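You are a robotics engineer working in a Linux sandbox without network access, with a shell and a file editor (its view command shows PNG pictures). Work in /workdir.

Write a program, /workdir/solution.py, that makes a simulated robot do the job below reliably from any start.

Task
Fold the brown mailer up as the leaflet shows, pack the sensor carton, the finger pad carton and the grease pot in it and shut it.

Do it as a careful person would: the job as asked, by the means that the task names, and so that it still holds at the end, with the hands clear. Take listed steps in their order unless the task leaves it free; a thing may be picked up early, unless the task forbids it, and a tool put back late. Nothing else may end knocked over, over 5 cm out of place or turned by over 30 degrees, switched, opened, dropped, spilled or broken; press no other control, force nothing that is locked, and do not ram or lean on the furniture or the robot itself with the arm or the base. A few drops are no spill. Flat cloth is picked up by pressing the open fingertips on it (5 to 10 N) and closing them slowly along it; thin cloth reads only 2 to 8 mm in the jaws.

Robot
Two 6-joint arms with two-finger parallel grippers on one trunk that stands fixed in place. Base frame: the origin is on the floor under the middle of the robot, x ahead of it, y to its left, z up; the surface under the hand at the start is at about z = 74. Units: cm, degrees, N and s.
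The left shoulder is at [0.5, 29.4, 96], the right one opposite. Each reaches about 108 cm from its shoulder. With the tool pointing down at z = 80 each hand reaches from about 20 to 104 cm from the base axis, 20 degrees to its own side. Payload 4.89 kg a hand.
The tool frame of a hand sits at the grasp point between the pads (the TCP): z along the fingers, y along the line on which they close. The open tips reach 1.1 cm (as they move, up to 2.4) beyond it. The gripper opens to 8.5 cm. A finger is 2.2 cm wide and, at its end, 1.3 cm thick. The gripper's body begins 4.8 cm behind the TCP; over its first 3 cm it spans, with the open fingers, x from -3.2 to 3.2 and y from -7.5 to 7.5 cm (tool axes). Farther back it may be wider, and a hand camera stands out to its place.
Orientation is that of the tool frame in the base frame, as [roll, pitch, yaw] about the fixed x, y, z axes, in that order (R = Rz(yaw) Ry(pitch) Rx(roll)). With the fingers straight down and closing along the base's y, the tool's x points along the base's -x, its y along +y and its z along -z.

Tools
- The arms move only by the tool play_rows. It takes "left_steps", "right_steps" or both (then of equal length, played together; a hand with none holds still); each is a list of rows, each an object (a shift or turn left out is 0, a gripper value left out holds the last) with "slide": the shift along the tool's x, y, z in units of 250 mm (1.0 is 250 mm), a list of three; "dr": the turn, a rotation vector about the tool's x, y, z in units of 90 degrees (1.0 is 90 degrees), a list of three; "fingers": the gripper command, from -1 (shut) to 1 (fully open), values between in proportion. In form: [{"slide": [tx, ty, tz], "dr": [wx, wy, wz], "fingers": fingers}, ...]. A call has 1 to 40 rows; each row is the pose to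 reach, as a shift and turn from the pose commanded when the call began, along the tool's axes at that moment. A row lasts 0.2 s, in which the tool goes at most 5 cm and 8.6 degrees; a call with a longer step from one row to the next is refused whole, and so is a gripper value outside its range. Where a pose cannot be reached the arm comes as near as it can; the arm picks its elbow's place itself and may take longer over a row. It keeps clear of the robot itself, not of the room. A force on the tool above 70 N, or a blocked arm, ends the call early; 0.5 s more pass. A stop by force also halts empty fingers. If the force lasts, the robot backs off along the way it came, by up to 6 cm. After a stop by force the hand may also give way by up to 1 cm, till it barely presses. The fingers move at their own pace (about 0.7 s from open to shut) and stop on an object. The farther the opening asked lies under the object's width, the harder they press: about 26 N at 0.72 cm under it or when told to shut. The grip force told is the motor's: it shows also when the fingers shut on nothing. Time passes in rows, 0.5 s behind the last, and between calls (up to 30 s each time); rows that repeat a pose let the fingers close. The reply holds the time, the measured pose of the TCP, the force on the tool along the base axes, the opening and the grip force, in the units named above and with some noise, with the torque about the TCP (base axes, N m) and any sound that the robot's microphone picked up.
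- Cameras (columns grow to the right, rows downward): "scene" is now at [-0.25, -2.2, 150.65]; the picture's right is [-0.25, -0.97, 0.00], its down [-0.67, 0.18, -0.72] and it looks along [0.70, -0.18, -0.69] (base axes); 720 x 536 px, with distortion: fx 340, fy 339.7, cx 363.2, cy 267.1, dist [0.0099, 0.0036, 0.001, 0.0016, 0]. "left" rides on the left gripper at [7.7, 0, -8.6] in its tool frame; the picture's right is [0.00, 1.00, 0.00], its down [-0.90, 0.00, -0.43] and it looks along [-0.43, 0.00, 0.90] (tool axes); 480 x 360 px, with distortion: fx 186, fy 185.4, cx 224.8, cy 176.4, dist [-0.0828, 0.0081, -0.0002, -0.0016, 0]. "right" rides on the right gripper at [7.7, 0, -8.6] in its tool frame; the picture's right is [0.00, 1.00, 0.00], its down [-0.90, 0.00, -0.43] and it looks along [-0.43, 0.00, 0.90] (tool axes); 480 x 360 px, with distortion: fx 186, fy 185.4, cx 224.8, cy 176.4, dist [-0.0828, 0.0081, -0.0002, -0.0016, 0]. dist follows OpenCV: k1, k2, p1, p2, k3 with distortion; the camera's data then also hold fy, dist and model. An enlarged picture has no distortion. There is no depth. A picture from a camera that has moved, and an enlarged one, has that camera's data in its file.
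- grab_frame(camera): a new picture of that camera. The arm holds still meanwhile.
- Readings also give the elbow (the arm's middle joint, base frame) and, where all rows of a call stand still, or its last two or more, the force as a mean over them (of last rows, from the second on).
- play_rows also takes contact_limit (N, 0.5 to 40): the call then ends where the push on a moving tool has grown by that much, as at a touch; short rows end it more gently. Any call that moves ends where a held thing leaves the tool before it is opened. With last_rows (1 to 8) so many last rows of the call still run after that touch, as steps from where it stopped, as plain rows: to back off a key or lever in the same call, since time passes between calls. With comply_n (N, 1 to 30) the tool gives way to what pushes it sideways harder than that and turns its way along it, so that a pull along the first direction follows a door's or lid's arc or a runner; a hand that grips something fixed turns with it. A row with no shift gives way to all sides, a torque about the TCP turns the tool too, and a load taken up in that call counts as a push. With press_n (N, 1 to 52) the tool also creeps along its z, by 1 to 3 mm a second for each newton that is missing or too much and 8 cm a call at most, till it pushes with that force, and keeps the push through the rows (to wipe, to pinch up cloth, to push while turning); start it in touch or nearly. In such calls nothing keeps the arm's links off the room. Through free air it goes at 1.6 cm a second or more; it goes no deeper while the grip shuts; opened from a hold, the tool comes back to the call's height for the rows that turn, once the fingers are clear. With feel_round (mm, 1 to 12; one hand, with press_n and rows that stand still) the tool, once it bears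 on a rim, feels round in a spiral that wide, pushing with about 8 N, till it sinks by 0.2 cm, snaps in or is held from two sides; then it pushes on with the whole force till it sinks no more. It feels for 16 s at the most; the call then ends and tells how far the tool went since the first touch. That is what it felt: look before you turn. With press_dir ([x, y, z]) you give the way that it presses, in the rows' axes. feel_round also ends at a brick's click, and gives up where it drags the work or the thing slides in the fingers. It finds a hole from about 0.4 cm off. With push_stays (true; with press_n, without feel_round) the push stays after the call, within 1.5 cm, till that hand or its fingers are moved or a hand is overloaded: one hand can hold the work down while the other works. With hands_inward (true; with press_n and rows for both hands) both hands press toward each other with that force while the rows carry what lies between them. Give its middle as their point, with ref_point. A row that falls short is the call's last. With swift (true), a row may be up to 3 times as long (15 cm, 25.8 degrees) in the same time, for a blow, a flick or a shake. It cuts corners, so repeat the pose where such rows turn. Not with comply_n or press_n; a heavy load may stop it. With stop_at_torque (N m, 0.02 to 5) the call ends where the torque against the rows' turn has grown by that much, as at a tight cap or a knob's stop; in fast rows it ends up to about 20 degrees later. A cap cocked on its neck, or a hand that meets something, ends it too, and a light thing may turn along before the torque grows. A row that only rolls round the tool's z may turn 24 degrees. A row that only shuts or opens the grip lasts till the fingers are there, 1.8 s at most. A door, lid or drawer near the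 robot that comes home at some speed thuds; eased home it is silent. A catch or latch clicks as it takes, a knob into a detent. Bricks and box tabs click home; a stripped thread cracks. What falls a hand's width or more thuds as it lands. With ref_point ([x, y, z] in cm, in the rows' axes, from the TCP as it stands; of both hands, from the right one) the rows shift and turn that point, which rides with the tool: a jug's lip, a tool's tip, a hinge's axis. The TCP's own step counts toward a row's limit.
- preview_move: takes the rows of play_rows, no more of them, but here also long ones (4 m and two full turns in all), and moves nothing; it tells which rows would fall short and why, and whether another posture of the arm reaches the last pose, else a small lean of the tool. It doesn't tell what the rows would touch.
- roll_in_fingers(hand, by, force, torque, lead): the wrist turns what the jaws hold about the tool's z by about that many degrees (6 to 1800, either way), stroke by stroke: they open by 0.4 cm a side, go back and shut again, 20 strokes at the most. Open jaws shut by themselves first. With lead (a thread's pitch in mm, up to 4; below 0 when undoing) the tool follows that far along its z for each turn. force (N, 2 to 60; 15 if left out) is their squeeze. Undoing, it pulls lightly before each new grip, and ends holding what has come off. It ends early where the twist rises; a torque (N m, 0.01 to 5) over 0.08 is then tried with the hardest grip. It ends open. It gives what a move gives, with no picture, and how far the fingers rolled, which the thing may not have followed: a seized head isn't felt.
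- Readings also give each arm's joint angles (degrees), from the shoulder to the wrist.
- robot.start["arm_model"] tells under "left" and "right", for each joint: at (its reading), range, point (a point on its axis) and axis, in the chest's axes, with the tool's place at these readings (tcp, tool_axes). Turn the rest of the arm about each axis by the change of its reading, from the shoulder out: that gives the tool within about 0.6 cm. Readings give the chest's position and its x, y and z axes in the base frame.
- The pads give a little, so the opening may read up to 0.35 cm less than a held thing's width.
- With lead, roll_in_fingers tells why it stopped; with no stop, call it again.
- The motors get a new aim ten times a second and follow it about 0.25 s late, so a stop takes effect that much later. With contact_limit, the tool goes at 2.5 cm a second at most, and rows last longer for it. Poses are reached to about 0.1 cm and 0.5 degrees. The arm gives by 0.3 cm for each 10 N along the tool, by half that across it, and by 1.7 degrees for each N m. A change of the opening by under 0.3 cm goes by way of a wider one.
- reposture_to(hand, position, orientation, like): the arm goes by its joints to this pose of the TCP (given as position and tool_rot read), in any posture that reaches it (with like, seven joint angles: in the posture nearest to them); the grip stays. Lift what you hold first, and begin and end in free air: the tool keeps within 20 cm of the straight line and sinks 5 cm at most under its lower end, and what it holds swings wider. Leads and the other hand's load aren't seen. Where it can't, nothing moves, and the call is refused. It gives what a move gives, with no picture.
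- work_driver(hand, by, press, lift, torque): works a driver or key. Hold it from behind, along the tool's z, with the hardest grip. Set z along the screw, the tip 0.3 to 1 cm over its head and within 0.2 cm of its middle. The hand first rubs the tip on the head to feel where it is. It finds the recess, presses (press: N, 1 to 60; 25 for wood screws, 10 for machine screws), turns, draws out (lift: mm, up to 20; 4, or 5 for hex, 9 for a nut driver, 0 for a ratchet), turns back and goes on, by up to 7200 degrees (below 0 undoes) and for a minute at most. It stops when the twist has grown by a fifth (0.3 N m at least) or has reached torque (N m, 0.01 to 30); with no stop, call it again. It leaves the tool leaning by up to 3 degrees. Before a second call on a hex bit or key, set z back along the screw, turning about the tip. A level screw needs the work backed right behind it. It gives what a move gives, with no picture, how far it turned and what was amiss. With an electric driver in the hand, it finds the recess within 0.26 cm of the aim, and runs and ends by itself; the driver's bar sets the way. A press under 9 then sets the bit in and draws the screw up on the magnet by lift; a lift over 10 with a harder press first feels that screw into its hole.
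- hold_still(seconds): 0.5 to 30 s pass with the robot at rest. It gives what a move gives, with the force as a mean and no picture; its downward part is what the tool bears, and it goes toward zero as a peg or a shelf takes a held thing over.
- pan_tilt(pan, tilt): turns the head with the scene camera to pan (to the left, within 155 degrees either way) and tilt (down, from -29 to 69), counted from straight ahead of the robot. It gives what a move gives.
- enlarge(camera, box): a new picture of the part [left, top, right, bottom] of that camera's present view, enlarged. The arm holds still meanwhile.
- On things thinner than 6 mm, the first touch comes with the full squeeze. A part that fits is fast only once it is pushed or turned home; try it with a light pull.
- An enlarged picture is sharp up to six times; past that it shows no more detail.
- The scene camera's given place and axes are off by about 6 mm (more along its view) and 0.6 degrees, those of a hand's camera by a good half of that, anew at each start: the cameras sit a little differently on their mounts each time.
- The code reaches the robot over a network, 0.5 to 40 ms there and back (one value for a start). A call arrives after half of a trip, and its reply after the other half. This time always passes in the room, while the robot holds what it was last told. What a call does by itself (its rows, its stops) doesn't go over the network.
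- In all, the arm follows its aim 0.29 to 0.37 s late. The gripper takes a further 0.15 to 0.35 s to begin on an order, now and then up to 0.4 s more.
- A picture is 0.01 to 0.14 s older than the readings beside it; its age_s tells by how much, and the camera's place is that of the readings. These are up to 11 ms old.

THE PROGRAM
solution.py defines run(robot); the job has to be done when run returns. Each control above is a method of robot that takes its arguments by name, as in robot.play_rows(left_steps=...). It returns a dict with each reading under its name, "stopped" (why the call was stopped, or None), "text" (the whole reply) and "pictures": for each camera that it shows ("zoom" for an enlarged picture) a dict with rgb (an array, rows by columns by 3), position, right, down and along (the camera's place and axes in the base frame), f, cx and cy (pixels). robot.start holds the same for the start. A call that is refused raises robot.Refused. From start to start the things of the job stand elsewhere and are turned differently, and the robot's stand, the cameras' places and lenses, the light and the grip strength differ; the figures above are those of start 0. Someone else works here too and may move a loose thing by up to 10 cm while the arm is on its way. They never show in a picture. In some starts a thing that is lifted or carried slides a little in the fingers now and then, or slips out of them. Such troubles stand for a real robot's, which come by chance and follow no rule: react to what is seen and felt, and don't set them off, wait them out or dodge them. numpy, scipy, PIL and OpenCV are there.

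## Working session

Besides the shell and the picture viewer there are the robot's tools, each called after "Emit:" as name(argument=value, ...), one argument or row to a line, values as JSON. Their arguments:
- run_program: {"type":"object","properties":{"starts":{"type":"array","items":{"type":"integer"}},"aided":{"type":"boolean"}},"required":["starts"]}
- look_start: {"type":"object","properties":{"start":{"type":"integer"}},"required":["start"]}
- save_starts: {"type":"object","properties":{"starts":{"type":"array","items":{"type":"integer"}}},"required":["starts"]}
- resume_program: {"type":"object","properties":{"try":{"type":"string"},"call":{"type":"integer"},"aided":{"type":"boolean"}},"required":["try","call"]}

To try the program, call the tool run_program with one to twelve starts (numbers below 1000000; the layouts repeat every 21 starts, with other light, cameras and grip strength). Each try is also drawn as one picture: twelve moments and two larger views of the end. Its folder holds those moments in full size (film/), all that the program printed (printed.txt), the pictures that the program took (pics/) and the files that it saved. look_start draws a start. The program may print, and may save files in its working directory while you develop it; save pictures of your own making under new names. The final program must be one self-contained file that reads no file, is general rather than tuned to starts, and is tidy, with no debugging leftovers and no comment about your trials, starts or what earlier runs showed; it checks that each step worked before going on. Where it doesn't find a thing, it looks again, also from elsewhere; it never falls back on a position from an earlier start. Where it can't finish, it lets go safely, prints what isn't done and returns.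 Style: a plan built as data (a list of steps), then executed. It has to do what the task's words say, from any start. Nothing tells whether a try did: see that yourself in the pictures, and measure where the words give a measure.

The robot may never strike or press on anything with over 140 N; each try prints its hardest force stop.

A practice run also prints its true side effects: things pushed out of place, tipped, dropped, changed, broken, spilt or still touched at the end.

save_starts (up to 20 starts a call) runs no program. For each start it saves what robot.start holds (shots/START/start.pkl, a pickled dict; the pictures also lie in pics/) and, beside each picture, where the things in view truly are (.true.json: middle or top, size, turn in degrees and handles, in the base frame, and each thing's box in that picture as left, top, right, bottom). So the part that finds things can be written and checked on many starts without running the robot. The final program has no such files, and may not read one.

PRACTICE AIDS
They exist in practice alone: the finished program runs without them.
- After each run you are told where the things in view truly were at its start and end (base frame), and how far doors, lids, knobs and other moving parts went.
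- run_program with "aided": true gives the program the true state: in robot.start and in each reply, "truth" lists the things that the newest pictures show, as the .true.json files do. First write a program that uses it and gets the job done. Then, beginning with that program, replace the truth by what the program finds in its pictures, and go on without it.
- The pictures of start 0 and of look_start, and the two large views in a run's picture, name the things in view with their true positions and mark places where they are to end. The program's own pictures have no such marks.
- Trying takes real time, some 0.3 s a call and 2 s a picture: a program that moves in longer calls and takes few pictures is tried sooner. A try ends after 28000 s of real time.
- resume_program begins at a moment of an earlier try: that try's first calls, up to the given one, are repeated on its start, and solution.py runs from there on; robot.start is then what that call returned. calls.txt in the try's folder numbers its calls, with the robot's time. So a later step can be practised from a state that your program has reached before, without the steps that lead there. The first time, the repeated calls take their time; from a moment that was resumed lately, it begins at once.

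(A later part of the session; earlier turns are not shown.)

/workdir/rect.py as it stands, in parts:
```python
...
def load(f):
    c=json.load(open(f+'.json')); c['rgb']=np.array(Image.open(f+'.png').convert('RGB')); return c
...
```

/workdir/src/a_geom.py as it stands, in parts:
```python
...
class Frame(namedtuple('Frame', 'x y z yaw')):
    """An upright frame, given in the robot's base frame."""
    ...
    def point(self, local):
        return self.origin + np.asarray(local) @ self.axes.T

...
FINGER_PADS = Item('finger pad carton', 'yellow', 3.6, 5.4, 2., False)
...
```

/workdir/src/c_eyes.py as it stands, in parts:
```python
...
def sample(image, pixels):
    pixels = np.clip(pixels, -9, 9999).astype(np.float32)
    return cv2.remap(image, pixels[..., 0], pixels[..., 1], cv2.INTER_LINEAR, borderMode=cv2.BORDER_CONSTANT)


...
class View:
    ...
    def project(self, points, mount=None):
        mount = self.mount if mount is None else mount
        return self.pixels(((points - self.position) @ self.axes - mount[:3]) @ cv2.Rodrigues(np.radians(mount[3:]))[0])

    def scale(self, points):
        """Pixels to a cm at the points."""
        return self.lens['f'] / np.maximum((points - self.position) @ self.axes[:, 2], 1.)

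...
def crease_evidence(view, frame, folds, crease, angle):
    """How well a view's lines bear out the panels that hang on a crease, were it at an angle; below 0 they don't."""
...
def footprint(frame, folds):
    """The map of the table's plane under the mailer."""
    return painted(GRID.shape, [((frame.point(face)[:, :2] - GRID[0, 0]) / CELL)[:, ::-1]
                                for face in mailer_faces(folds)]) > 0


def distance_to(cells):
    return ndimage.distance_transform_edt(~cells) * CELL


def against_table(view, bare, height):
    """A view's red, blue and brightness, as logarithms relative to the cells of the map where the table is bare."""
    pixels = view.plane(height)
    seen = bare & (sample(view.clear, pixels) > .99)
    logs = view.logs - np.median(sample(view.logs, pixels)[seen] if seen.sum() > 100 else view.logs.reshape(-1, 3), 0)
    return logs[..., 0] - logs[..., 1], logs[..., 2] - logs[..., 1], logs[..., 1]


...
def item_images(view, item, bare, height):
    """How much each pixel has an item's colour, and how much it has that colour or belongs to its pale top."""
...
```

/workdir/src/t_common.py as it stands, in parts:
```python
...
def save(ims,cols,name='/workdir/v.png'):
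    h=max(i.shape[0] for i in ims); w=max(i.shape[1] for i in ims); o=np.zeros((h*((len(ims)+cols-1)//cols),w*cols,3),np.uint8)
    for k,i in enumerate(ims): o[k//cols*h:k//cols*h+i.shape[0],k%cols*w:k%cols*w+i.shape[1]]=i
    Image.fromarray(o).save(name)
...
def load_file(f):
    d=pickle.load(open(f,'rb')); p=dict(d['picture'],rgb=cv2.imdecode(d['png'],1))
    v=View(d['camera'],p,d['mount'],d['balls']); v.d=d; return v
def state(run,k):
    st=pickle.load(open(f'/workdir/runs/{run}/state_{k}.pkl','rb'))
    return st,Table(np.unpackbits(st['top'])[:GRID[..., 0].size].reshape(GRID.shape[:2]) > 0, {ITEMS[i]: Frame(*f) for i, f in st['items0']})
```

```bash
cd /workdir && for r in 133 138 143; do echo "## $r"; ./sec 046_start$r 8 10 130 | cut -c1-2600; done
```

```text
## 133
151 held 0.91 0.31 rF[-0 -2 42] BW=83| feel 0.12/-0 0.08/-1 0.03/3 0.04/2|158 42 -0.23 lF[-5 0 3] LIW=31 LWT=14|160 50 lF[-1 1 0] LIW=37|162 pinched lF[12 1 -0] lo0.22 LIW=42 LOW=11|164 up lF[-0 -1 -10] LIW=17 LOW=85 LWT=1|165 pinched rF[-3 -1 41] lF[10 -0 -10] lo0.22 LIW=46 LOW=49 LWT=10|175 compressed 3.8 rF[1 1 41] lF[-14 -5 19] LIW=37 LOW=54 LWT=17|177 off lF[1 -0 -0] LIW=23 LWT=4|180 held 0.94 0.47 rF[-0 2 21]|182 V lF[-1 1 2] LBE=102 LFE=108 LIW=50 LOW=92 LWT=21|187 astride lF[3 0 -0] LBE=90 LFE=90 LIW=133 LWT=30|188 shut o0.61 rF[-2 0 23] LIW=127 LWT=52|189 down o0.61 lF[3 -4 12]|191 open lF[0 -0 0] LBE=86 LIW=75 LOW=51 LWT=28|193 top lF[-8 -1 13] LIW=68 LOW=38 LWT=53|195 V lF[-1 1 -1] LIW=54 LOW=84 LWT=30|200 astride lF[3 0 -6] LBE=89 LIW=125 LOW=90 LWT=37|201 shut o0.60 rF[1 -1 24] lF[1 -1 -1] LWT=53|202 down o0.60 rF[-1 -1 21] lF[-1 -3 12]|204 open lF[-0 -1 0] LBE=86 LIW=71 LOW=51 LWT=30|206 top lF[-6 0 14] LIW=65 LOW=41 LWT=55|208 V rF[-0 -2 23] lF[-2 -0 0] LIW=55 LOW=83 LWT=30|213 astride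 LBE=89 LIW=117 LOW=89 LWT=46|214 shut o0.65 lF[4 -0 1] LIW=126 LWT=53|215 down o0.59 lF[3 -3 12]|217 open lF[0 -0 0] LBE=86 LIW=70 LOW=52 LWT=30|#219 stop: row 7 (left hand): the held thing left the tool; the commanded p|220 top lF[0 -4 12] LBE=89 LIW=88 LOW=36 LWT=35|TROUBLE the side wall's tab did not click home ['lock_side_wall:1639']|220 failed|224 found 0.64 rF[-1 -0 0] lF[-1 0 0] TF=20 e[0.14 0.16 -0.4]|225 found 0.67 90 e[-0.03 0.23 -0.6]|230 held 0.90 0.22 rF[0 1 23] LBE=86 RFE=91|232 V rF[0 3 22] LIW=70 LOW=84 LWT=30|237 astride LBE=89 LIW=121 LOW=89 LWT=40|238 shut o0.64 lF[2 -2 -8] LIW=126 LWT=54|239 down o0.64 lF[0 -4 0]|241 open lF[0 0 1] LBE=86 LIW=72 LOW=52 LWT=30|243 top lF[-6 2 11] LIW=62 LOW=40 LWT=59|245 V lF[-0 1 -1] LIW=47 LOW=85 LWT=31|250 astride rF[1 0 22] LBE=89 LIW=117 LOW=89 LWT=42|251 shut o0.60 rF[-0 0 24] lF[1 -2 -8] LIW=127 LWT=53|252 down o0.60 rF[0 2 21] lF[0 -3 7]|254 open lF[0 1 -0] LBE=86 LIW=71 LOW=52 LWT=31|#256 stop: row 7 (left hand): the held thing left the tool; the commanded p|257 top rF[-1 -0 21] lF[1 -2 11] BW=85 LIW=86 LOW=38 LWT=37|259 V lF[-2 1 -0] LBE=89 LIW=70 LOW=86 LWT=31|264 astride lF[1 -0 -0] LIW=121 LOW=89 LWT=39|#265 stop: row 6 (left hand): the held thing left the tool; the commanded p|266 shut o0.61 rF[0 -3 23] lF[-2 2 -6] LIW=127 LWT=53|267 down o0.61 lF[-5 -2 8]|269 open lF[0 -0 1] LBE=86 LFE=88 LIW=72 LOW=52 LWT=31|271 top rF[1 -0 21] lF[-0 -3 16] LBE=94 LFE=95 LIW=89 LOW=43|TROUBLE the side wall's tab did not click home ['lock_side_wall:1639']|271 failed|#273 stop: row 4 (left hand): the held thi
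## 138
175 held 0.91 0.21 rF[-2 -4 42] BW=82 FW=74| feel 0.12/-0 0.07/1 0.04/0|181 42 -0.08 rF[-0 -2 42] lF[-4 1 2] LIW=31 LOW=-0 LWT=15|183 50 lF[-1 -0 -0] LIW=35|185 pinched lF[13 0 1] lo0.24 LIW=26 LOW=12 LWT=27|187 up rF[-1 0 43] lF[-1 -1 -11] LIW=10 LOW=86 LWT=6|188 pinched lF[10 -1 -10] lo0.21 LIW=33 LOW=50 LWT=22|198 compressed 3.8 rF[-0 0 40] lF[-14 -2 18] LIW=-24 LOW=52 LWT=79|200 off lF[1 0 -1] LIW=-0 LWT=44|203 held 0.94 0.33 rF[0 1 22]|205 V LIW=3 LOW=91 LWT=58|210 astride lF[7 -1 -1] LFE=89 LIW=116 LWT=43|211 shut o0.83 rF[-2 -1 23] lF[4 1 -6] FW=76 LBE=90 LIW=123 LWT=53 e[-0.22 0.00 0.5]|212 down o0.83 rF[-3 0 21] lF[1 -4 6]|214 open lF[-0 0 0] LFE=86 LIW=68 LOW=52 LWT=41|216 top lF[4 -1 16] LFE=92 LIW=84 LOW=54 LWT=31|218 V lF[-0 -1 0] LFE=90 LIW=70 LOW=89 LWT=36|223 astride lF[-3 1 -1] LIW=105 LWT=55|224 shut o0.79 rF[0 -0 21] lF[-1 1 -5] FW=80 LIW=120|225 down o0.76 lF[-4 -1 4] LWT=60|227 open lF[-0 -0 0] LFE=87 LIW=69 LOW=52 LWT=42|229 top lF[3 -3 15] LIW=81 LOW=49 LWT=36|231 V lF[-2 0 -0] LIW=68 LOW=81|236 astride FW=84 LFE=89 LIW=105 LOW=89 LWT=60|237 shut o0.65 lF[6 -0 1] LIW=116 LWT=64|238 down o0.65 lF[5 -4 14]|240 open lF[-0 0 -0] LIW=70 LOW=52 LWT=43|242 top rF[-2 2 20] lF[3 -4 18] LIW=84 LOW=55 LWT=33|TROUBLE the side wall's tab did not click home ['lock_side_wall:1639']|242 failed|246 found 0.61 rF[-0 0 -0] lF[-0 -1 0] BW=85 LIW=70 LOW=52 LWT=38 L=-37 e[-0.20 0.05 -0.5]|247 found 0.67 51 e[0.05 -0.04 -0.3]|252 held 0.93 0.20 rF[-1 -0 21]|254 V LOW=82|259 astride LIW=105 LOW=89 LWT=59|260 shut o0.67 lF[3 -2 -3] LIW=117 LWT=63|261 down o0.67 lF[2 -5 13]|263 open lF[0 1 0] LBE=87 LIW=70 LOW=52 LWT=43|265 top lF[2 -2 15] LBE=90 LIW=82 LWT=36|267 V lF[-1 1 -0] LIW=70 LOW=86|272 astride LIW=101 LWT=60|273 shut o0.62 rF[1 0 23] lF[-2 -1 -6] LIW=116 LOW=90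 LWT=64|274 down o0.62 lF[-2 -2 12]|276 open lF[-0 0 1] LBE=88 LIW=70 LOW=52 LWT=43|278 top rF[0 1 21] lF[3 -5 16] LBE=92 LFE=92 LIW=84 LOW=55 LWT=34|280 V lF[-0 0 -0] LIW=70 LOW=84 LWT=36|285 astride FW=86 LBE=89 LFE=89 LIW=108 LOW=89 LWT=55|286 shut o0.66 lF[2 -1 1] LIW=116 LWT=64|287 down o0.66 lF[-1 -3 18]|289 open lF[-0 -1 -1] LIW=70 LOW=52 LWT=44|291 top lF[1 -5 22] LIW=86 LWT=32|TROUBLE the side wall's tab did not click home ['lock_side_wall:1639']|291 failed|295 found 0.71 rF[0 -0 0] lF[1 -0 -0] LBE=92 LFE=92 LIW=70 LWT=38 e[0.07 -0.03 0.2]|296 found 0.72 51 e[0.09 -0.05 0.2]|301 held 0.94 0.23 rF[1 0 23]|303 V LOW=85|308 astride LBE=89 LFE=89 LIW=107 LOW=89 LWT=53|309 shut o0.63 lF[1 0 -7] LIW=116 LWT=64|310 down o0.63 lF[-2 -7 9]|312 open lF[-1 -1 -1] LIW=70 LOW=52 LWT=44|314 top l
## 143
139 held 0.93 0.35 rF[-0 -1 41] FW=85| feel 0.04/2 0.06/2 0.12/-0 0.04/0|146 42 -0.22 lF[-6 -1 4] LIW=30 LWT=13|148 50 lF[-1 -1 2] LIW=38|150 pinched lF[15 -1 0] lo0.19 LIW=44 LOW=10|152 up lF[0 0 -10] LIW=17 LOW=86 LWT=1|153 pinched lF[8 -1 -8] lo0.19 LIW=46 LOW=50 LWT=9|162 compressed 4.0 lF[-9 -1 11] LIW=-53 LOW=46 LWT=114|164 off lF[1 0 -0] LIW=-20 LWT=64|167 held 0.93 0.43 rF[-2 1 24]|169 V rF[-2 3 20] LIW=-15 LOW=90 LWT=83|174 astride LBE=89 LFE=89 LIW=66 LWT=96|175 shut o0.65 rF[1 0 22] lF[4 -2 -8] LIW=105 LWT=75|176 down o0.65 rF[-2 2 20] lF[-1 -7 21]|178 open rF[1 0 22] lF[0 0 -1] LIW=94 LWT=85| !! heard: click|180 top lF[3 -8 18] LIW=84 LWT=95|184 found 0.71 87 rF[-0 0 0] lF[0 0 -1] ROW=-3 e[-0.08 0.08 0.0]| ex left outer wall 85 4.4/3.4|
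```

```bash
cd /workdir && for r in 046_start129 046_start130 046_start132 046_start135 046_start136 046_start137 046_start139 046_start140 046_start143 046_start133 046_start138 044_start105 044_start106 044_start113 044_start120 044_start119; do echo -n "$r: "; grep -E ' (up|compressed|off) ' runs/$r/log.txt | grep -E 'W' | head -6 | sed -E 's/^#[0-9]+ [0-9]+s //; s/e\[[^]]*\]//; s/[LR](F|B)E=-?[0-9]+ ?//g; s/[FB]W=[0-9]+ ?//g;s/compressed/c/' | tr '\n' '|'; echo; done
```

```text
046_start129: up rF[0 0 43] lF[-0 -1 -11] LIW=13 LOW=86 LWT=4|c 3.8 rF[-0 2 41] lF[-11 -5 14] LIW=-22 LWT=78|off lF[-0 -0 0] LIW=2 LOW=48 LWT=43|up rF[-1 -0 -10] RIW=18 ROW=85 RWT=1 |c 3.8 rF[11 -2 11] RIW=-47 ROW=46 RWT=108|off rF[-1 0 -0] RIW=-17 RWT=61|
046_start130: up lF[-0 -0 -8] LIW=17 LOW=86 LWT=1|c 3.8 rF[1 1 41] lF[-12 -2 13] LIW=-54 LWT=115|off lF[-0 1 0] LIW=-22 LWT=65|up rF[0 -0 -10] lF[-1 -2 44] RIW=12 ROW=86 RWT=4|c 3.8 rF[13 -5 16] lF[-2 1 40] RIW=-37 RWT=94|off rF[0 -0 0] RIW=-11 RWT=53|
046_start132: up lF[0 -2 -10] LIW=16 LOW=87 LWT=0|c 4.0 rF[2 1 42] lF[-10 -3 11] LIW=-49 LOW=45 LWT=112|off lF[-0 -0 -1] LIW=-18 LOW=48 LWT=63|up rF[-1 -0 -10] RIW=16 ROW=87 RWT=1|c 4.0 rF[13 -1 15] RIW=-51 ROW=45 RWT=113|off rF[-0 1 0] RIW=-20 RWT=64|
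046_start135: up lF[0 -0 -5] LIW=17 LOW=86 LWT=1|c 4.2 rF[2 2 41] lF[-10 -5 10] LIW=-40 LOW=43 LWT=105 |off rF[0 1 42] lF[0 -0 -0] LIW=-9 LOW=48 LWT=59|up rF[2 -1 6] RIW=11 ROW=85 RWT=8|c 4.4 rF[13 1 10] RIW=-49 ROW=38 RWT=119|off rF[0 2 -0] RIW=-18 RWT=67|
046_start136: up lF[-0 -2 -6] LIW=18 LOW=86 LWT=1|c 4.0 rF[1 2 40] lF[-12 -3 12] LIW=-47 LOW=43 LWT=111 |off lF[-0 -0 0] LIW=-17 LOW=48 LWT=63|up rF[1 0 2] RIW=17 ROW=87 RWT=0|c 4.6 rF[11 -1 8] lF[-3 -1 41] RIW=-36 ROW=37 RWT=106|off rF[-0 -0 -1] RIW=-4 RWT=60|
046_start137: up lF[-1 -0 -10] LIW=14 LOW=86 LWT=2|c 3.8 rF[1 2 42] lF[-15 -5 19] LIW=-38 LWT=98 |off lF[-0 -0 -0] LIW=-13 LOW=47 LWT=56|up rF[0 -2 -7] RIW=15 ROW=85 RWT=4|c 4.2 rF[13 -0 11] lF[-3 3 42] RIW=-47 ROW=42 RWT=112|off rF[0 0 -0] RIW=-17 RWT=63|
046_start139: up lF[0 0 -7] LIW=17 LOW=86 LWT=1|c 4.0 rF[1 1 41] lF[-11 -3 12] LIW=-42 LWT=104|off lF[-0 0 0] LIW=-13 LWT=58|up rF[1 1 -9] lF[-1 0 43] RIW=14 ROW=87 RWT=1|c 3.8 rF[15 -5 18] RIW=-45 RWT=105 |off rF[-0 -1 0] RIW=-17 RWT=60|
046_start140: up lF[-0 -0 -11] LIW=14 LOW=86 LWT=3 |c 3.8 rF[2 1 42] lF[-19 -3 21] LIW=-38 LWT=99|off lF[-0 -1 0] LIW=-12 LWT=56|up rF[-0 0 -10] lF[2 0 43] RIW=15 ROW=84 RWT=4|c 3.8 rF[10 0 10] lF[-1 1 42] RIW=-60 RWT=121|off rF[1 1 0] RIW=-23 RWT=68|
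046_start143: up lF[0 0 -10] LIW=17 LOW=86 LWT=1|c 4.0 lF[-9 -1 11] LIW=-53 LOW=46 LWT=114|off lF[1 0 -0] LIW=-20 LWT=64|up rF[1 -0 -4] lF[-1 -1 40] LIW=97 LWT=65 RIW=-1 ROW=83 RWT=22|c 3.8 rF[14 -3 14] LIW=92 LWT=70 RIW=-78 RWT=141 |off rF[-1 -0 -0] RIW=-34 RWT=81|
046_start133: up lF[-0 -1 -10] LIW=17 LOW=85 LWT=1|c 3.8 rF[1 1 41] lF[-14 -5 19] LIW=37 LOW=54 LWT=17|off lF[1 -0 -0] LIW=23 LWT=4|
046_start138: up rF[-1 0 43] lF[-1 -1 -11] LIW=10 LOW=86 LWT=6|c 3.8 rF[-0 0 40] lF[-14 -2 18] LIW=-24 LOW=52 LWT=79|off lF[1 0 -1] LIW=-0 LWT=44|
044_start105: up lF[0 -1 -9] LIW=18 LOW=84 LWT=1|c 4.0 lF[-12 -2 10] LIW=-47 LOW=40 LWT=113 |off lF[0 0 -0] LIW=-16 LOW=47 LWT=64|up rF[-1 -1 -10] RIW=14 ROW=83 RWT=5|c 3.8 rF[10 -3 12] RIW=-55 RWT=116|off rF[-0 -0 -0] lF[0 0 43] RIW=-16 RWT=66|
044_start106: up lF[0 -0 -10] LIW=11 LOW=87 LWT=5|c 3.8 rF[-0 2 41] lF[-12 -7 14] LIW=-15 LWT=70|off lF[-1 -0 0] LIW=2 LOW=48 LWT=38|up rF[-0 2 -11] lF[1 -2 44] RIW=18 ROW=84 RWT=1|c 3.8 rF[10 -2 11] lF[-1 1 42] RIW=-60 RWT=121 |off rF[-0 0 -0] RIW=-22 RWT=68|
044_start113: up rF[-0 1 41] lF[-0 -2 -9] LIW=13 LOW=84 LWT=5|c 3.8 rF[-1 2 40] lF[-13 -4 15] LIW=-29 LWT=88|off lF[0 1 1] LIW=-4 LOW=46 LWT=49|up rF[-0 0 -10] RIW=17 ROW=85 RWT=1 |c 4.0 rF[10 -1 11] RIW=-44 ROW=47 RWT=105|off rF[-1 0 0] RIW=-15 RWT=59|
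044_start120: up rF[-0 0 42] lF[-0 1 -11] LIW=8 LOW=86 LWT=9|c 3.8 rF[3 2 41] lF[-15 -4 19] LIW=-17 LWT=76|off lF[0 0 -0] LIW=2 LWT=42|up rF[-0 0 -10] lF[1 -1 44] RIW=11 ROW=86 RWT=6 |c 3.8 rF[18 -2 19] RIW=-29 RWT=90|off rF[-1 1 0] lF[-1 -0 41] RIW=-6 RWT=50|
044_start119: up lF[-1 -2 -4] LIW=17 LOW=86 LWT=0|c 4.2 rF[2 1 42] lF[-12 -3 11] LIW=-59 LOW=41 LWT=125 |off lF[-1 1 1] LIW=-24 LOW=48 LWT=71|up rF[-1 1 -9] lF[2 -1 45] RIW=18 ROW=85 RWT=1|c 3.8 rF[10 -4 12] lF[-1 1 41] RIW=-32 RWT=91|off rF[-0 0 -0] RIW=-3 RWT=50|
```

```bash
cd /workdir && ./sec 046_start143 10 13 140 | cut -c1-1500; echo; echo; ./sec 046_start138 5 8 140 | cut -c1-2500; echo; for r in 129 135 137; do ./sec 046_start$r 9 10 130 | cut -c1-700;  ./sec 046_start$r 11 12 130 | cut -c1-700; done
```

```text
189 held 0.89 0.21 lF[2 -1 40] ROW=-0| feel 0.13/-1 0.03/2 0.03/3|195 42 -0.07 rF[7 -1 5] RIW=31 RWT=12|197 50 rF[1 0 1] RIW=37|199 pinched rF[-10 2 0] ro0.18 RIW=44 ROW=10|201 up rF[1 -0 -4] lF[-1 -1 40] FW=80 LIW=97 LWT=65 RFE=88 RIW=-1 ROW=83 RWT=22|202 pinched rF[-7 -2 -7] ro0.18 RFE=76 RIW=21 ROW=43 RWT=41|212 compressed 3.8 rF[14 -3 14] LIW=92 LWT=70 RIW=-78 RWT=141 e[-0.36 0.21 0.2]|214 off rF[-1 -0 -0] RIW=-34 RWT=81|217 held 0.93 0.13 lF[-2 -0 21]|219 V lF[1 -0 22] LIW=89 LWT=73 RFE=86 RIW=-25 ROW=75 RWT=106|224 astride rF[-5 0 -0] FW=84 LIW=83 LWT=78 RFE=89 RIW=80 ROW=89 RWT=88|225 shut o0.64 rF[-10 1 -5] lF[5 -3 22] RIW=105 RWT=76 e[-0.11 0.05 -1.0]|226 down o0.64 rF[-7 -3 7] lF[6 -1 20]| !! heard: click|228 open rF[0 1 0] RIW=91 RWT=88|232 found 0.62 88 lF[0 0 0] LFE=85 LIW=54 LOW=51 LWT=58 e[0.15 -0.06 0.3]| ex right outer wall 80 4.6/3.3|232 at [-50.3 9.7]|#235 sight s left 0.94 (47.0 81.9 73.6) e[-0.09 -0.04 -0]|238 gripped 4.00|240 set down 4.00 0.00 lF[0 1 3] s(2.4 0.6 1.3 0)|#243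 sight s left 0.90 (50.8 27.5 104.1) e[0.12 0.01 0]|243 at [2.9 0.7] lF[-0 -0 -1] TF=21 e[0.43 -0.05 0.4]|#245 sight s left 0.89 (50.8 27.5 104.4) e[0.13 0.02 0]|245 aside 2.9 0.8 2.0|#252 sight s left 0.90 (51.3 25.0 103.8) e[0.11 0.00 -0]|252 aside 5.5 0.6 2.0 s(5.0 0.5 1.3 -0)|


77 held 0.90 0.07 rF[-3 1 41] BW=91 L=-35 RBE=-42| feel 0.05/0 0.01/0 0.02/0 -0.00/2|83 42 -0.15 e[-0.04 0.20 -1.1]|85 50|TROUBLE the flap did not lift ['raise_front_wall:1546', 'lift_flap:1485']|85 failed|89 found 0.87 rF[0 -1 -1] BW=88 TF=21 e[0.06 -0.03 -0.0]|90 found 0.89 -1 e[0.06 -0.08 -0.0]|97 held 0.70 0.25 rF[-2 -2 41]| feel 0.04/-0 0.11/0 0.01/3|102 42 -0.09 rF[-0 4 40] lF[-4 -11 6] FW=36 e[0.05 0.14 -1.2]|104 50 lF[-1 1 -0] FW=15|106 over|111 found 0.58 86 rF[-0 -0 -0] e[0.02 -0.07 0.1]| ex front wall 10 -1.5/2.8|TROUBLE the front wall is not seen where it should stand ['expect:1227']|111 failed|115 found 0.71 e[0.04 -0.19 0.1]|116 found 0.69 12 e[0.04 -0.08 0.0]|123 held 0.66 0.16 rF[-1 1 43]| feel 0.10/-0 0.09/0 -0.01/3|128 42 -0.03 lF[-0 -3 -1] FW=48 e[0.00 0.12 -0.9]|130 50 lF[-1 -4 2]|132 over lF[2 -1 5] FW=157 LFE=-58 RFE=-58|136 found 0.81 94 rF[-1 0 -0] lF[-0 0 -1] LFE=-31 RFE=-31 e[0.04 0.04 0.0]| ex front wall 95 5.0/3.8|141 held 1.00 0.15 lF[2 -3 42] FW=93 LWT=3|144 ear over BW=85 RBE=152|148 ear over lF[-1 -9 40] FW=102 RBE=88 RFE=5 e[-1.07 2.31 9.2]|#150 stop: row 7 (left hand): the held thing left the tool; the commanded p|153 found 0.81 90 91 lF[-0 -0 0] e[-0.01 -0.03 -0.2]| ex right front ear 5 1.1/1.3| ex right back ear 95 2.0/0.4|158 held 0.97 0.45 rF[1 -5 43] FW=91 RFE=-1 RWT=3|161 ear over LBE=159|165 ear over rF[9 -4 42] FW=50 LBE=92 LFE=172 RFE=-4 e[0.65 0.83 -3.7]|#167 stop: row 7 (right hand): the held thing left the tool; the commanded |170 found 0.72 90 95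 rF[-0 -0 -0] LFE=101 LOW=-3 e[-0.02 -0.07 0.0]| ex left front ear 100 1.3/0.4| ex left back ear 100 2.2/0.4|

189 held 0.95 0.49 rF[0 3 21]|191 V LBE=91 LIW=6 LOW=90 LWT=58|196 astride LIW=68 LWT=94|#197 stop: row 5 (left hand): the held thing left the tool; the commanded p|198 shut o0.63 lF[-3 -0 -5] LFE=90 LIW=102 LWT=79|199 down o0.63 lF[-2 -3 16]|201 open lF[-1 -0 -1]| !! heard: click|203 top rF[0 0 22] lF[1 -4 11] LIW=89 LWT=90|207 found 0.74 88 rF[0 -1 -1] lF[-1 -0 -0] e[-0.17 0.13 -0.3]| ex left outer wall 85 4.0/2.4|
241 held 0.95 0.24 lF[1 1 22]|243 V RIW=-14 ROW=90 RWT=75|248 astride RFE=89 RIW=66 RWT=98|249 shut o0.66 rF[-7 -2 -1] lF[3 1 23] RIW=104 RWT=77|250 down o0.66 rF[-2 -3 13]|252 open rF[0 1 0] RIW=95 RWT=84| !! heard: click|254 top rF[0 -3 12] RIW=88 RWT=92|258 found 0.86 93 rF[-0 0 -0] lF[0 1 0] e[-0.29 0.02 0.2]| ex right outer wall 95 3.9/1.9|
186 held 0.96 0.54 rF[-1 2 22]|188 V LBE=90 LOW=90 LWT=72|193 astride LIW=67 LWT=97|194 shut o0.64 rF[-3 -0 22] lF[6 1 -1] LIW=95 LWT=85 e[0.10 0.17 -0.3]|195 down o0.64 lF[2 -3 15]|197 open lF[0 0 1] LIW=92| !! heard: click|199 top lF[-1 -3 11] LWT=89|203 found 0.73 88 rF[-0 -0 1] lF[0 -1 0] RFE=94 e[0.01 0.14 -0.4]| ex left outer wall 85 4.1/2.0|
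233 held 0.93 0.06 lF[-0 2 22]|235 V RIW=-15 ROW=88 RWT=83|240 astride RFE=89 RIW=63 RWT=99|#241 stop: row 8 (right hand): the held thing left the tool; the commanded |242 shut o0.62 rF[-4 -1 -4] lF[1 -1 24] RIW=105 RWT=76|243 down o0.62 rF[-2 -5 11]|245 open rF[1 -0 -0] RIW=92 RWT=88| !! heard: click|247 top rF[0 -4 12] lF[1 2 22] RIW=87 RWT=92|251 found 0.86 93 rF[0 -0 -0] lF[-1 -1 0] e[-0.16 -0.02 0.5]| ex right outer wall 100 4.1/1.6|
169 held 0.96 0.54 rF[0 0 22]|171 V LIW=-9 LOW=91 LWT=73|176 astride LIW=66 LWT=96|177 shut o0.62 lF[2 -1 -6] LFE=89 LIW=99 LWT=81|178 down o0.62 lF[0 -2 8]|180 open lF[0 0 0]| !! heard: click|182 top lF[-1 -2 12] LIW=89 LWT=90|186 found 0.69 88 rF[-0 -1 -1] lF[0 1 -0] e[-0.10 0.07 0.1]| ex left outer wall 85 4.5/3.3|
217 held 1.00 0.08 lF[-2 1 20]|219 V ROW=90 RWT=77|224 astride lF[-1 -0 23] BW=85 RFE=89 RIW=66 RWT=98|225 shut o0.66 rF[-4 -0 0] lF[3 -0 23] RIW=93 RWT=87|226 down o0.66 rF[0 -6 15] lF[1 2 22]| !! heard: click|228 open rF[0 0 0]|231 found 0.73 89 lF[-1 -0 0] e[-0.10 0.10 0.2]| ex right outer wall 80 4.6/1.1|
```

```bash
cd /workdir && for r in runs/046_* runs/044_start1{05,06,13,20}; do echo -n "${r: -3}: "; awk '/^== 6/{p=1} /^== 8/{p=0} p' $r/log.txt | grep -E 'ear over|found|TROUBLE|stop' | sed -E 's/^#[0-9]+ +([0-9]+s )?//; s/ear over/o/; s/stop: row ([0-9]+).*/S\1/; s/found [0-9. ]+/f /; s/TROUBLE.*/T/; s/[LR](WT|OW|IW)=-?[0-9]+ ?//g; s/BW=[0-9]+ //; s/[lr]F\[-?[0-3] -?[0-3] (-?[0-3]|4[0-9])\] ?//g' | awk '{ if ($1=="f") sub(/e\[.*\]/,""); print }' | tr '\n' '|' | cut -c1-420; echo; done
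```

```text
129: o RBE=150|o rF[2 4 2] lF[-9 -5 41] FW=82 RBE=87 RFE=172 e[-0.73 0.77 1.5]|S7|f RFE=101 |o LBE=151|o FW=89 LBE=88 LFE=161|S6|f LFE=93 |

130: o RBE=154|o lF[-4 -9 41] FW=104 RBE=89 RFE=3 e[-0.92 2.29 8.9]|S8|f |T|f FW=93 |f |o RBE=154|o rF[2 4 2] lF[-5 -5 42] FW=81 RBE=92 RFE=172 e[-0.55 0.71 2.4]|S7|f RFE=101 |o LBE=153|o FW=87 LBE=89 LFE=154|S7|f LFE=90 |

131: 
132: o RBE=147|o lF[-6 -2 41] FW=82 RBE=85 RFE=172 e[-0.56 0.76 1.5]|S7|f RFE=102 |o LBE=153|o FW=88 LBE=89 LFE=159|S6|f LFE=93 |

133: o RBE=150|o FW=86 RBE=87 RFE=166 e[-0.03 0.39 0.1]|S7|f RFE=97 |o LBE=149|o LBE=86 LFE=155|S6|f LFE=90 |

135: o RBE=151|o rF[2 5 4] lF[-5 -6 40] FW=81 RBE=88 RFE=172 e[-0.57 0.73 2.1]|S8|f RFE=101 |o LBE=150|o FW=88 LBE=87 LFE=158|S7|f LFE=92 |

136: o RBE=156|o FW=88 RBE=90 RFE=151|S7|f RFE=88 |o LBE=153|o FW=88 LBE=88 LFE=157|S6|f LFE=91 |

137: o RBE=151|o lF[-7 -2 42] FW=85 RBE=87 RFE=162 e[-0.38 0.31 1.1]|S6|f RFE=94 |o LBE=157|o FW=88 LBE=92 LFE=158|S7|f LFE=92 |

138: o RBE=152|o lF[-1 -9 40] FW=102 RBE=88 RFE=5 e[-1.07 2.31 9.2]|S7|f |o LBE=159|o rF[9 -4 42] FW=50 LBE=92 LFE=172 RFE=-4 e[0.65 0.83 -3.7]|S7|f LFE=101 |

139: o RBE=149|o lF[-6 -6 42] FW=102 RBE=86 RFE=5 e[-0.96 2.52 8.6]|S7|f |T|f FW=94 TF=20 |f |o RBE=153|o FW=88 RBE=91 RFE=159 |S7|f RFE=92 |o LBE=146|o LBE=84 LFE=157|S6|f LFE=91 |

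140: o RBE=153|o lF[-7 -2 42] FW=85 RBE=89 RFE=161 e[-0.18 0.28 1.0]|S6|f RFE=94 |o LBE=154|o LBE=89 LFE=157|S7|f LFE=91 |

143: o RBE=152|o rF[33 -2 20] lF[-15 0 40] RBE=89 RFE=103 e[-1.36 0.88 2.8]|S6|f RFE=59 |o LBE=158|o LBE=92 LFE=160|S7|f LFE=93 |

105: o lF[2 -4 41] RBE=153|o FW=88 RBE=89 RFE=158|S7|f RFE=92 |o LBE=149|o LBE=86 LFE=150|S6|f LFE=87 |

106: o RBE=146|o FW=88 RBE=84 RFE=157|S7|f RFE=91 |o LBE=149|o LBE=86 LFE=161|S6|f LFE=94 |

113: o RBE=154|o FW=86 RBE=89 RFE=152|S7|f RFE=88 |o LBE=154|o LBE=89 LFE=150|S6|f LFE=87 |

120: o RBE=155|o FW=89 RBE=90 RFE=156|S7|f RFE=91 |o LBE=154|o FW=87 LBE=89 LFE=157|S6|f LFE=91 |
```

```bash
cd /workdir && grep -h '^   ex' runs/046_*/log.txt | awk '{k=$2; for(i=3;i<NF-1;i++) k=k" "$i; a[k]=a[k]" "$(NF-1)":"$NF} END{for(k in a) print k":"a[k]}' | sort; echo; ./sec 046_start131 2 3 120 | cut -c1-900; echo; ./sec 046_start130 16 17 140 | cut -c1-900; ./sec 046_start130 0 3 140 | cut -c1-900
```

```text
back wall: 90:7.8/4.5 95:7.5/4.7 95:6.9/4.6 95:7.1/4.4 95:6.4/4.5 90:7.5/4.1 95:6.9/3.8 90:6.0/4.1 95:7.3/4.2 95:8.3/4.7 95:7.8/4.9
front wall: 95:5.6/4.5 95:5.4/3.9 95:5.3/4.1 95:5.3/4.1 95:5.3/4.1 95:5.3/4.3 95:5.2/3.9 10:-1.5/2.8 95:5.0/3.8 95:5.4/4.4 95:5.5/4.2 95:5.6/4.2
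left back ear: 95:2.0/0.9 100:2.0/1.5 95:2.0/1.1 80:1.8/0.8 95:2.0/1.0 95:2.0/0.9 100:2.1/1.0 100:2.2/0.4 100:1.8/0.8 95:2.0/1.2 100:2.1/1.5
left front ear: 95:1.4/0.4 95:1.2/0.4 95:1.4/0.5 90:1.3/0.2 95:1.4/0.3 95:1.5/0.2 100:1.5/0.5 100:1.3/0.4 95:1.8/0.4 95:1.5/0.7 100:1.6/0.7
left lid wing: 95:1.5/0.9 100:1.4/0.8 100:1.1/0.5 95:2.2/0.4 100:2.1/2.1 100:1.6/1.0 80:2.2/1.8 85:2.2/2.1
left outer wall: 85:4.0/2.4 85:4.1/2.2 85:4.1/2.9 85:4.1/2.0 85:4.2/1.8 85:4.5/3.3 85:4.1/1.7 85:4.5/3.0 85:4.4/3.4
lid: -45:5.6/3.7 -30:7.8/6.6 105:5.2/4.8 -50:5.4/3.8 -40:4.6/3.0 -30:7.7/6.6 90:5.5/4.6 -50:5.0/3.6 -50:4.2/3.6 -20:7.4/6.4 90:5.3/4.8 -45:5.5/4.4 -30:8.1/7.5 90:5.1/4.8 -45:4.7/3.8 -30:7.7/6.1 85:7.1/4.8 -40:3.9/3.0 -50:5.2/4.1 -35:7.7/6.1 90:5.4/3.7 -35:6.0/4.4 -30:7.6/6.4 90:6.8/5.2 -45:5.5/4.1 -25:7.4/4.8
right back ear: 100:1.8/1.0 95:1.8/0.8 95:1.8/1.1 95:1.8/1.0 100:2.1/1.0 95:2.0/0.8 95:1.7/0.8 95:2.0/0.4 95:1.9/0.7 95:2.0/0.9 95:2.0/1.3
right front ear: 100:1.3/0.7 5:0.8/2.0 100:1.3/0.7 105:1.4/0.5 95:1.3/0.5 105:1.5/0.4 100:1.6/0.7 100:1.5/0.4 5:1.1/1.3 10:1.0/1.8 100:1.7/0.6 100:1.4/1.1 60:1.5/2.0
right lid wing: 100:2.2/1.8 100:2.2/0.9 105:2.1/1.4 90:2.2/2.0 90:1.5/-0.0 85:2.3/2.2 95:1.3/0.5 90:1.0/0.2
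right outer wall: 95:3.9/1.9 85:4.3/2.8 95:3.8/0.6 100:4.1/1.6 100:4.2/2.5 80:4.6/1.1 85:4.1/3.0 95:4.1/1.1 80:4.6/3.3
tuck flap: 65:3.2/3.2 65:3.2/2.7 75:3.2/1.4 65:3.2/2.0 60:3.2/0.5 65:3.3/3.2 60:3.2/0.9 60:3.2/1.4

#39 sight f left 0.42 (95.8 14.3 73.9) e[-0.07 0.49 -0]|#41 sight f scene 0.73 (96.1 14.6 73.9) e[0.21 0.83 -0]|#43 sight f left 0.22 (95.9 14.3 73.9) e[-0.03 0.47 -0]|#45 sight f scene 0.73 (96.1 14.6 73.9) e[0.20 0.83 -0]|#47 sight f left 0.23 (95.9 14.3 73.6) e[-0.03 0.48 -0]|#49 sight f scene 0.73 (96.1 14.6 74.1) e[0.20 0.83 0]|#51 sight f left 0.55 (95.9 14.3 73.9) e[0.00 0.46 -0]|#53 sight f scene 0.72 (96.1 14.6 73.8) e[0.20 0.83 -0]|#55 sight f left 0.52 (95.9 14.3 73.2) e[-0.01 0.49 -1]|#57 sight f scene 0.72 (96.1 14.6 74.1) e[0.19 0.83 0]|#59 sight f left 0.50 (95.9 14.3 73.9) e[0.05 0.46 -0]|#61 sight f scene 0.73 (96.1 14.6 73.9) e[0.21 0.83 -0]|#63 sight f left 0.57 (95.9 14.3 73.7) e[0.04 0.48 -0]|#65 sight f scene 0.73 (96.1 14.6 73.8) e[0.21 0.83 -0]|#67 sight f left 0.24 (95.9 14.3 73.6) e[-0.04 0.47 -0]|#69 sight f scene 0.73 (96.1 14.6 73.9) e[0.21 0.84 -0]|#71 sight

320 found 0.86 -44 14 e[0.05 -0.14 -0.2]|324 held 0.99 0.34 lF[1 0 23]|UNSAFE gap 13.9 [(1, -0.3, 85)]|TROUBLE the arms cannot take that way ['fold_lid_flaps:1742', 'take_lid:1499', 'travel:1088', 'travel:825', 'play:784']|324 failed|328 found 0.87 lF[0 0 0] e[0.06 -0.15 -0.0]|329 found 0.74 70 10 90 72 e[0.06 -0.11 -0.2]|331 found 0.74 70 10 e[0.04 -0.13 -0.2]|335 held 0.82 0.14 lF[-1 -3 22]| !! right hand out of reach, approached as far as the arm can: row 16 (row 16: joint 4 at its end (1 is at the shoulder); short by 0.9 cm an|TROUBLE a pose was out of reach ['fold_lid_flaps:1742', 'take_lid:1499', 'travel:1088', 'travel:826']|336 failed lF[-1 2 20]| !! right hand out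 of reach, approached as far as the arm can: row 2 (row 2: joint 4 at its end (1 is at the shoulder); short by 1.1 cm and |340 found 0.74 lF[1 -1 0] e[0.07 -0.12 -0.2]|341 found 0.74 70 15 90 72 e[0.07 -0.12 -0.2]|343 fo
survey (64.0 -19.0 -105.0) [0.95, 0.92, 0.96]|6 survey e[0.55 -1.15 -0.2]|#8 sight g right 0.95 (69.8 -39.5 -0.7) e[0.32 -0.05 0]|11 gripped 3.93|13 set down 3.93 0.00|#16 sight g right 0.94 (72.5 -46.0 -2.0) e[0.35 -0.10 0]|18 found 1.00 e[0.32 0.04 0.3]|#23 stop: row 4 (right hand): the held thing left the tool; the commanded |24 slid e[-1.15 -0.33 -16.0]|27 found 1.00 e[-1.23 -0.42 0.4]|29 found 1.00 e[-0.11 0.18 0.6]|#34 stop: row 4 (right hand): the held thing left the tool; the commanded |35 slid e[-0.20 -0.34 1.7]|37 found 1.00 e[-0.20 0.19 0.4]|#40 sight f left 0.81 (105.4 11.2 45.6) e[-0.54 0.23 1]|43 gripped 3.60|45 set down 3.60 0.00|#48 sight f left 0.88 (89.8 17.5 45.8) e[-0.07 -0.02 -0]|
```

```bash
cd /workdir && cat > src/t15.py <<'EOF'
ims=[]
st,tb=state('046_start131',2)
for c in (39,43,51,41):
    v=load('046_start131',c); d=v.d; F=Frame(*d['frame'])
    bare = tb.bare & (tb.room > 2) & (distance_to(footprint(F, d['folds'])) > 2)
    col,body=item_images(v,FINGER_PADS,bare,74.); p=v.project(np.array([95.9,13.8,75.])).astype(int); r=int(v.scale(np.array([95.9,13.8,75.]))*9)
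    crop=lambda a:cv2.resize(cv2.getRectSubPix(a,(2*r,2*r),tuple(map(float,p))),(260,260))
    ims+=[crop(v.lens['rgb']),crop((np.dstack([col,body,v.clear*.4])*255).astype(np.uint8))]
save(ims,4)
v=load('046_start130',328); d=v.d; F=Frame(*d['frame']); print({k:round(a) for k,a in d['folds'].items()})
print([(a,round(crease_evidence(v,F,d['folds'],'lid',a),1)) for a in range(-50,121,10)])
v=load('046_start143',232); d=v.d; F=Frame(*d['frame'])
print([(a,round(crease_evidence(v,F,d['folds'],'left outer wall',a),1)) for a in range(-50,121,10)])
EOF
./ot t15.py | sed 's/np.float64//g'
```

```text
{'back wall': 94, 'lid': -44, 'tuck flap': 14, 'left back ear': 89, 'right back ear': 92, 'left front ear': 90, 'right front ear': 90, 'front wall': 94, 'left outer wall': 89, 'left wall top': 90, 'left inner wall': 90, 'right outer wall': 90, 'right wall top': 90, 'right inner wall': 90}
[(-50, (3.5)), (-40, (3.6)), (-30, (0.8)), (-20, (-1.5)), (-10, (-1.4)), (0, (-1.4)), (10, (-2.6)), (20, (-2.7)), (30, (-1.9)), (40, (2.6)), (50, (2.7)), (60, (4.4)), (70, (3.1)), (80, (4.4)), (90, (4.3)), (100, (1.6)), (110, (1.6)), (120, (1.2))]
[(-50, (0.2)), (-40, (-0.0)), (-30, (-0.2)), (-20, (-0.2)), (-10, (-0.2)), (0, (0.3)), (10, (0.9)), (20, (1.1)), (30, (0.5)), (40, (-0.6)), (50, (-0.9)), (60, (-0.7)), (70, (-0.7)), (80, (2.1)), (90, (3.6)), (100, (3.9)), (110, (1.3)), (120, (-0.7))]
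```

View /workdir/v.png

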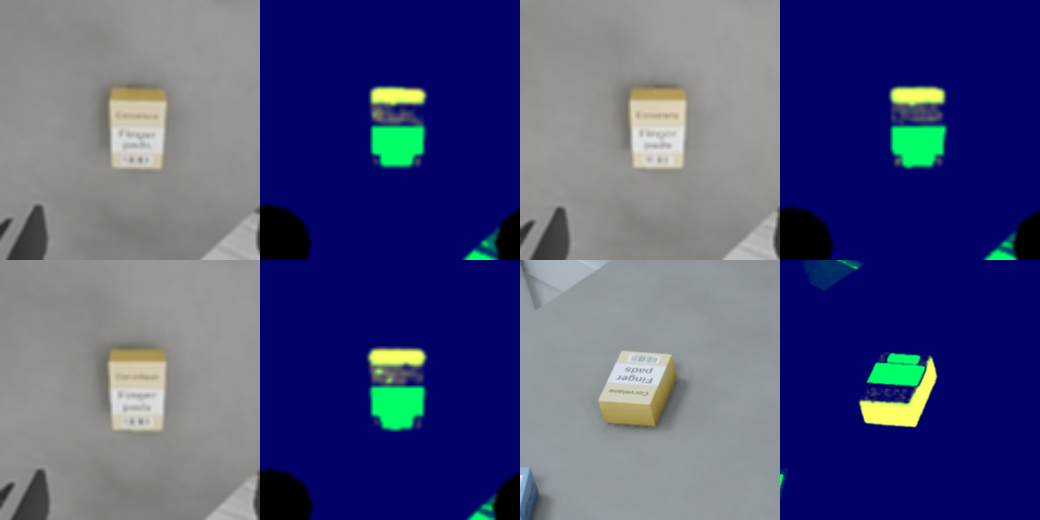

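```bash
cd /workdir && cat > src/t16.py <<'EOF'
def vals(v,bare,pts):
    r,b,l=against_table(v,bare,74.); p=v.project(np.array(pts))[None]
    return np.round([np.median(sample(i,p)) for i in (r,b,l)],2)
for run in sorted(glob.glob('/workdir/runs/046*'))+sorted(glob.glob('/workdir/runs/044*')):
    r=run.split('/')[-1]; st,tb=state(r,1); o=r[-3:]; n=0; m=0
    for f in sorted(glob.glob(run+'/view_*.pkl')):
        d=pickle.load(open(f,'rb')); t=d['truth'].get('finger pad carton')
        if not t or not d['frame'] or d['camera']=='scene' or not d['true']: continue
        pos=np.array(d['picture']['position']); c=np.array(t['centre']); 
        if np.linalg.norm(pos-c)>30 or 'finger' not in d['step'] and 'bring' not in d['step']: continue
        v=load_file(f); F=Frame(*d['frame']); bare = tb.bare & (tb.room > 2) & (distance_to(footprint(F, d['folds'])) > 2)
        I=Frame(*c[:2],c[2]+1,t['yaw']); px=v.project(c)
        if not (0<px[0]<v.tone.shape[1] and 0<px[1]<v.tone.shape[0]): continue
        ins=math.dist(c[:2],F[:2])<8
        if (m if ins else n)>0: continue
        m+=ins; n+=not ins
        ends=[vals(v,bare,I.point([[x,s*y,0] for x in (-1.5,1.5) for y in (1.4,1.8,2.2)])) for s in (1,-1)]
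        o+=f" {'in' if ins else 'out'} {min(ends,key=lambda e:e[1])}"
        if ins: o+=f" floor {vals(v,bare,F.point([[0.8,y,.15] for y in (-2,0,2)]))} lid {vals(v,bare,F.point([[x,8,9] for x in (-2,0,2)]))}"
    print(o)
EOF
./ot t16.py
```

```text
129 out [ 0.04 -0.11  0.41] in [ 0.06 -0.17  0.35] floor [ 0.09 -0.11  0.11] lid [ 0.1  -0.14  0.06]
130 out [ 0.03 -0.09  0.18] in [ 0.06 -0.22  0.36] floor [ 0.09 -0.11  0.15] lid [ 0.11 -0.19 -0.01]
131 out [ 0.04 -0.09  0.04]
132 out [ 0.1  -0.41  0.19] in [ 0.07 -0.21  0.34] floor [ 0.1  -0.13  0.1 ] lid [ 0.11 -0.17  0.03]
133 out [ 0.06 -0.17  0.22]
135 out [ 0.09 -0.37  0.43] in [ 0.07 -0.21  0.37] floor [ 0.09 -0.13  0.17] lid [ 0.12 -0.18  0.01]
136 out [ 0.01 -0.02  0.43] in [ 0.07 -0.19  0.35] floor [ 0.1  -0.12  0.1 ] lid [ 0.11 -0.16  0.03]
137 out [ 0.03 -0.13  0.46] in [ 0.07 -0.27  0.28] floor [ 0.09 -0.14  0.08] lid [ 0.11 -0.2  -0.04]
138
139 out [ 0.04 -0.11  0.23] in [ 0.06 -0.2   0.32] floor [ 0.08 -0.11  0.13] lid [ 0.11 -0.18 -0.07]
140 out [ 0.03 -0.12  0.44] in [ 0.08 -0.31  0.32] floor [ 0.12 -0.15  0.06] lid [ 0.11 -0.15  0.08]
143 out [ 0.06 -0.2   0.3 ] in [ 0.09 -0.39  0.16] floor [ 0.1  -0.16 -0.06] lid [ 0.09 -0.17 -0.02]
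105 out [ 0.03 -0.07 -0.17] in [ 0.06 -0.23  0.4 ] floor [ 0.09 -0.11  0.19] lid [ 0.1  -0.15  0.1 ]
106 out [ 0.07 -0.24  0.26] in [ 0.04 -0.16  0.37] floor [ 0.09 -0.12  0.11] lid [ 0.09 -0.15  0.05]
107
113 out [ 0.04 -0.13  0.34] in [ 0.06 -0.16  0.34] floor [ 0.09 -0.11  0.15] lid [ 0.12 -0.18 -0.01]
116 out [ 0.05 -0.19  0.42] in [ 0.07 -0.3   0.31] floor [ 0.09 -0.13  0.06] lid [ 0.11 -0.17 -0.04]
119
120 out [ 0.05 -0.15  0.23] in [ 0.07 -0.2   0.32] floor [ 0.09 -0.11  0.11] lid [ 0.1  -0.14  0.05]
121
```

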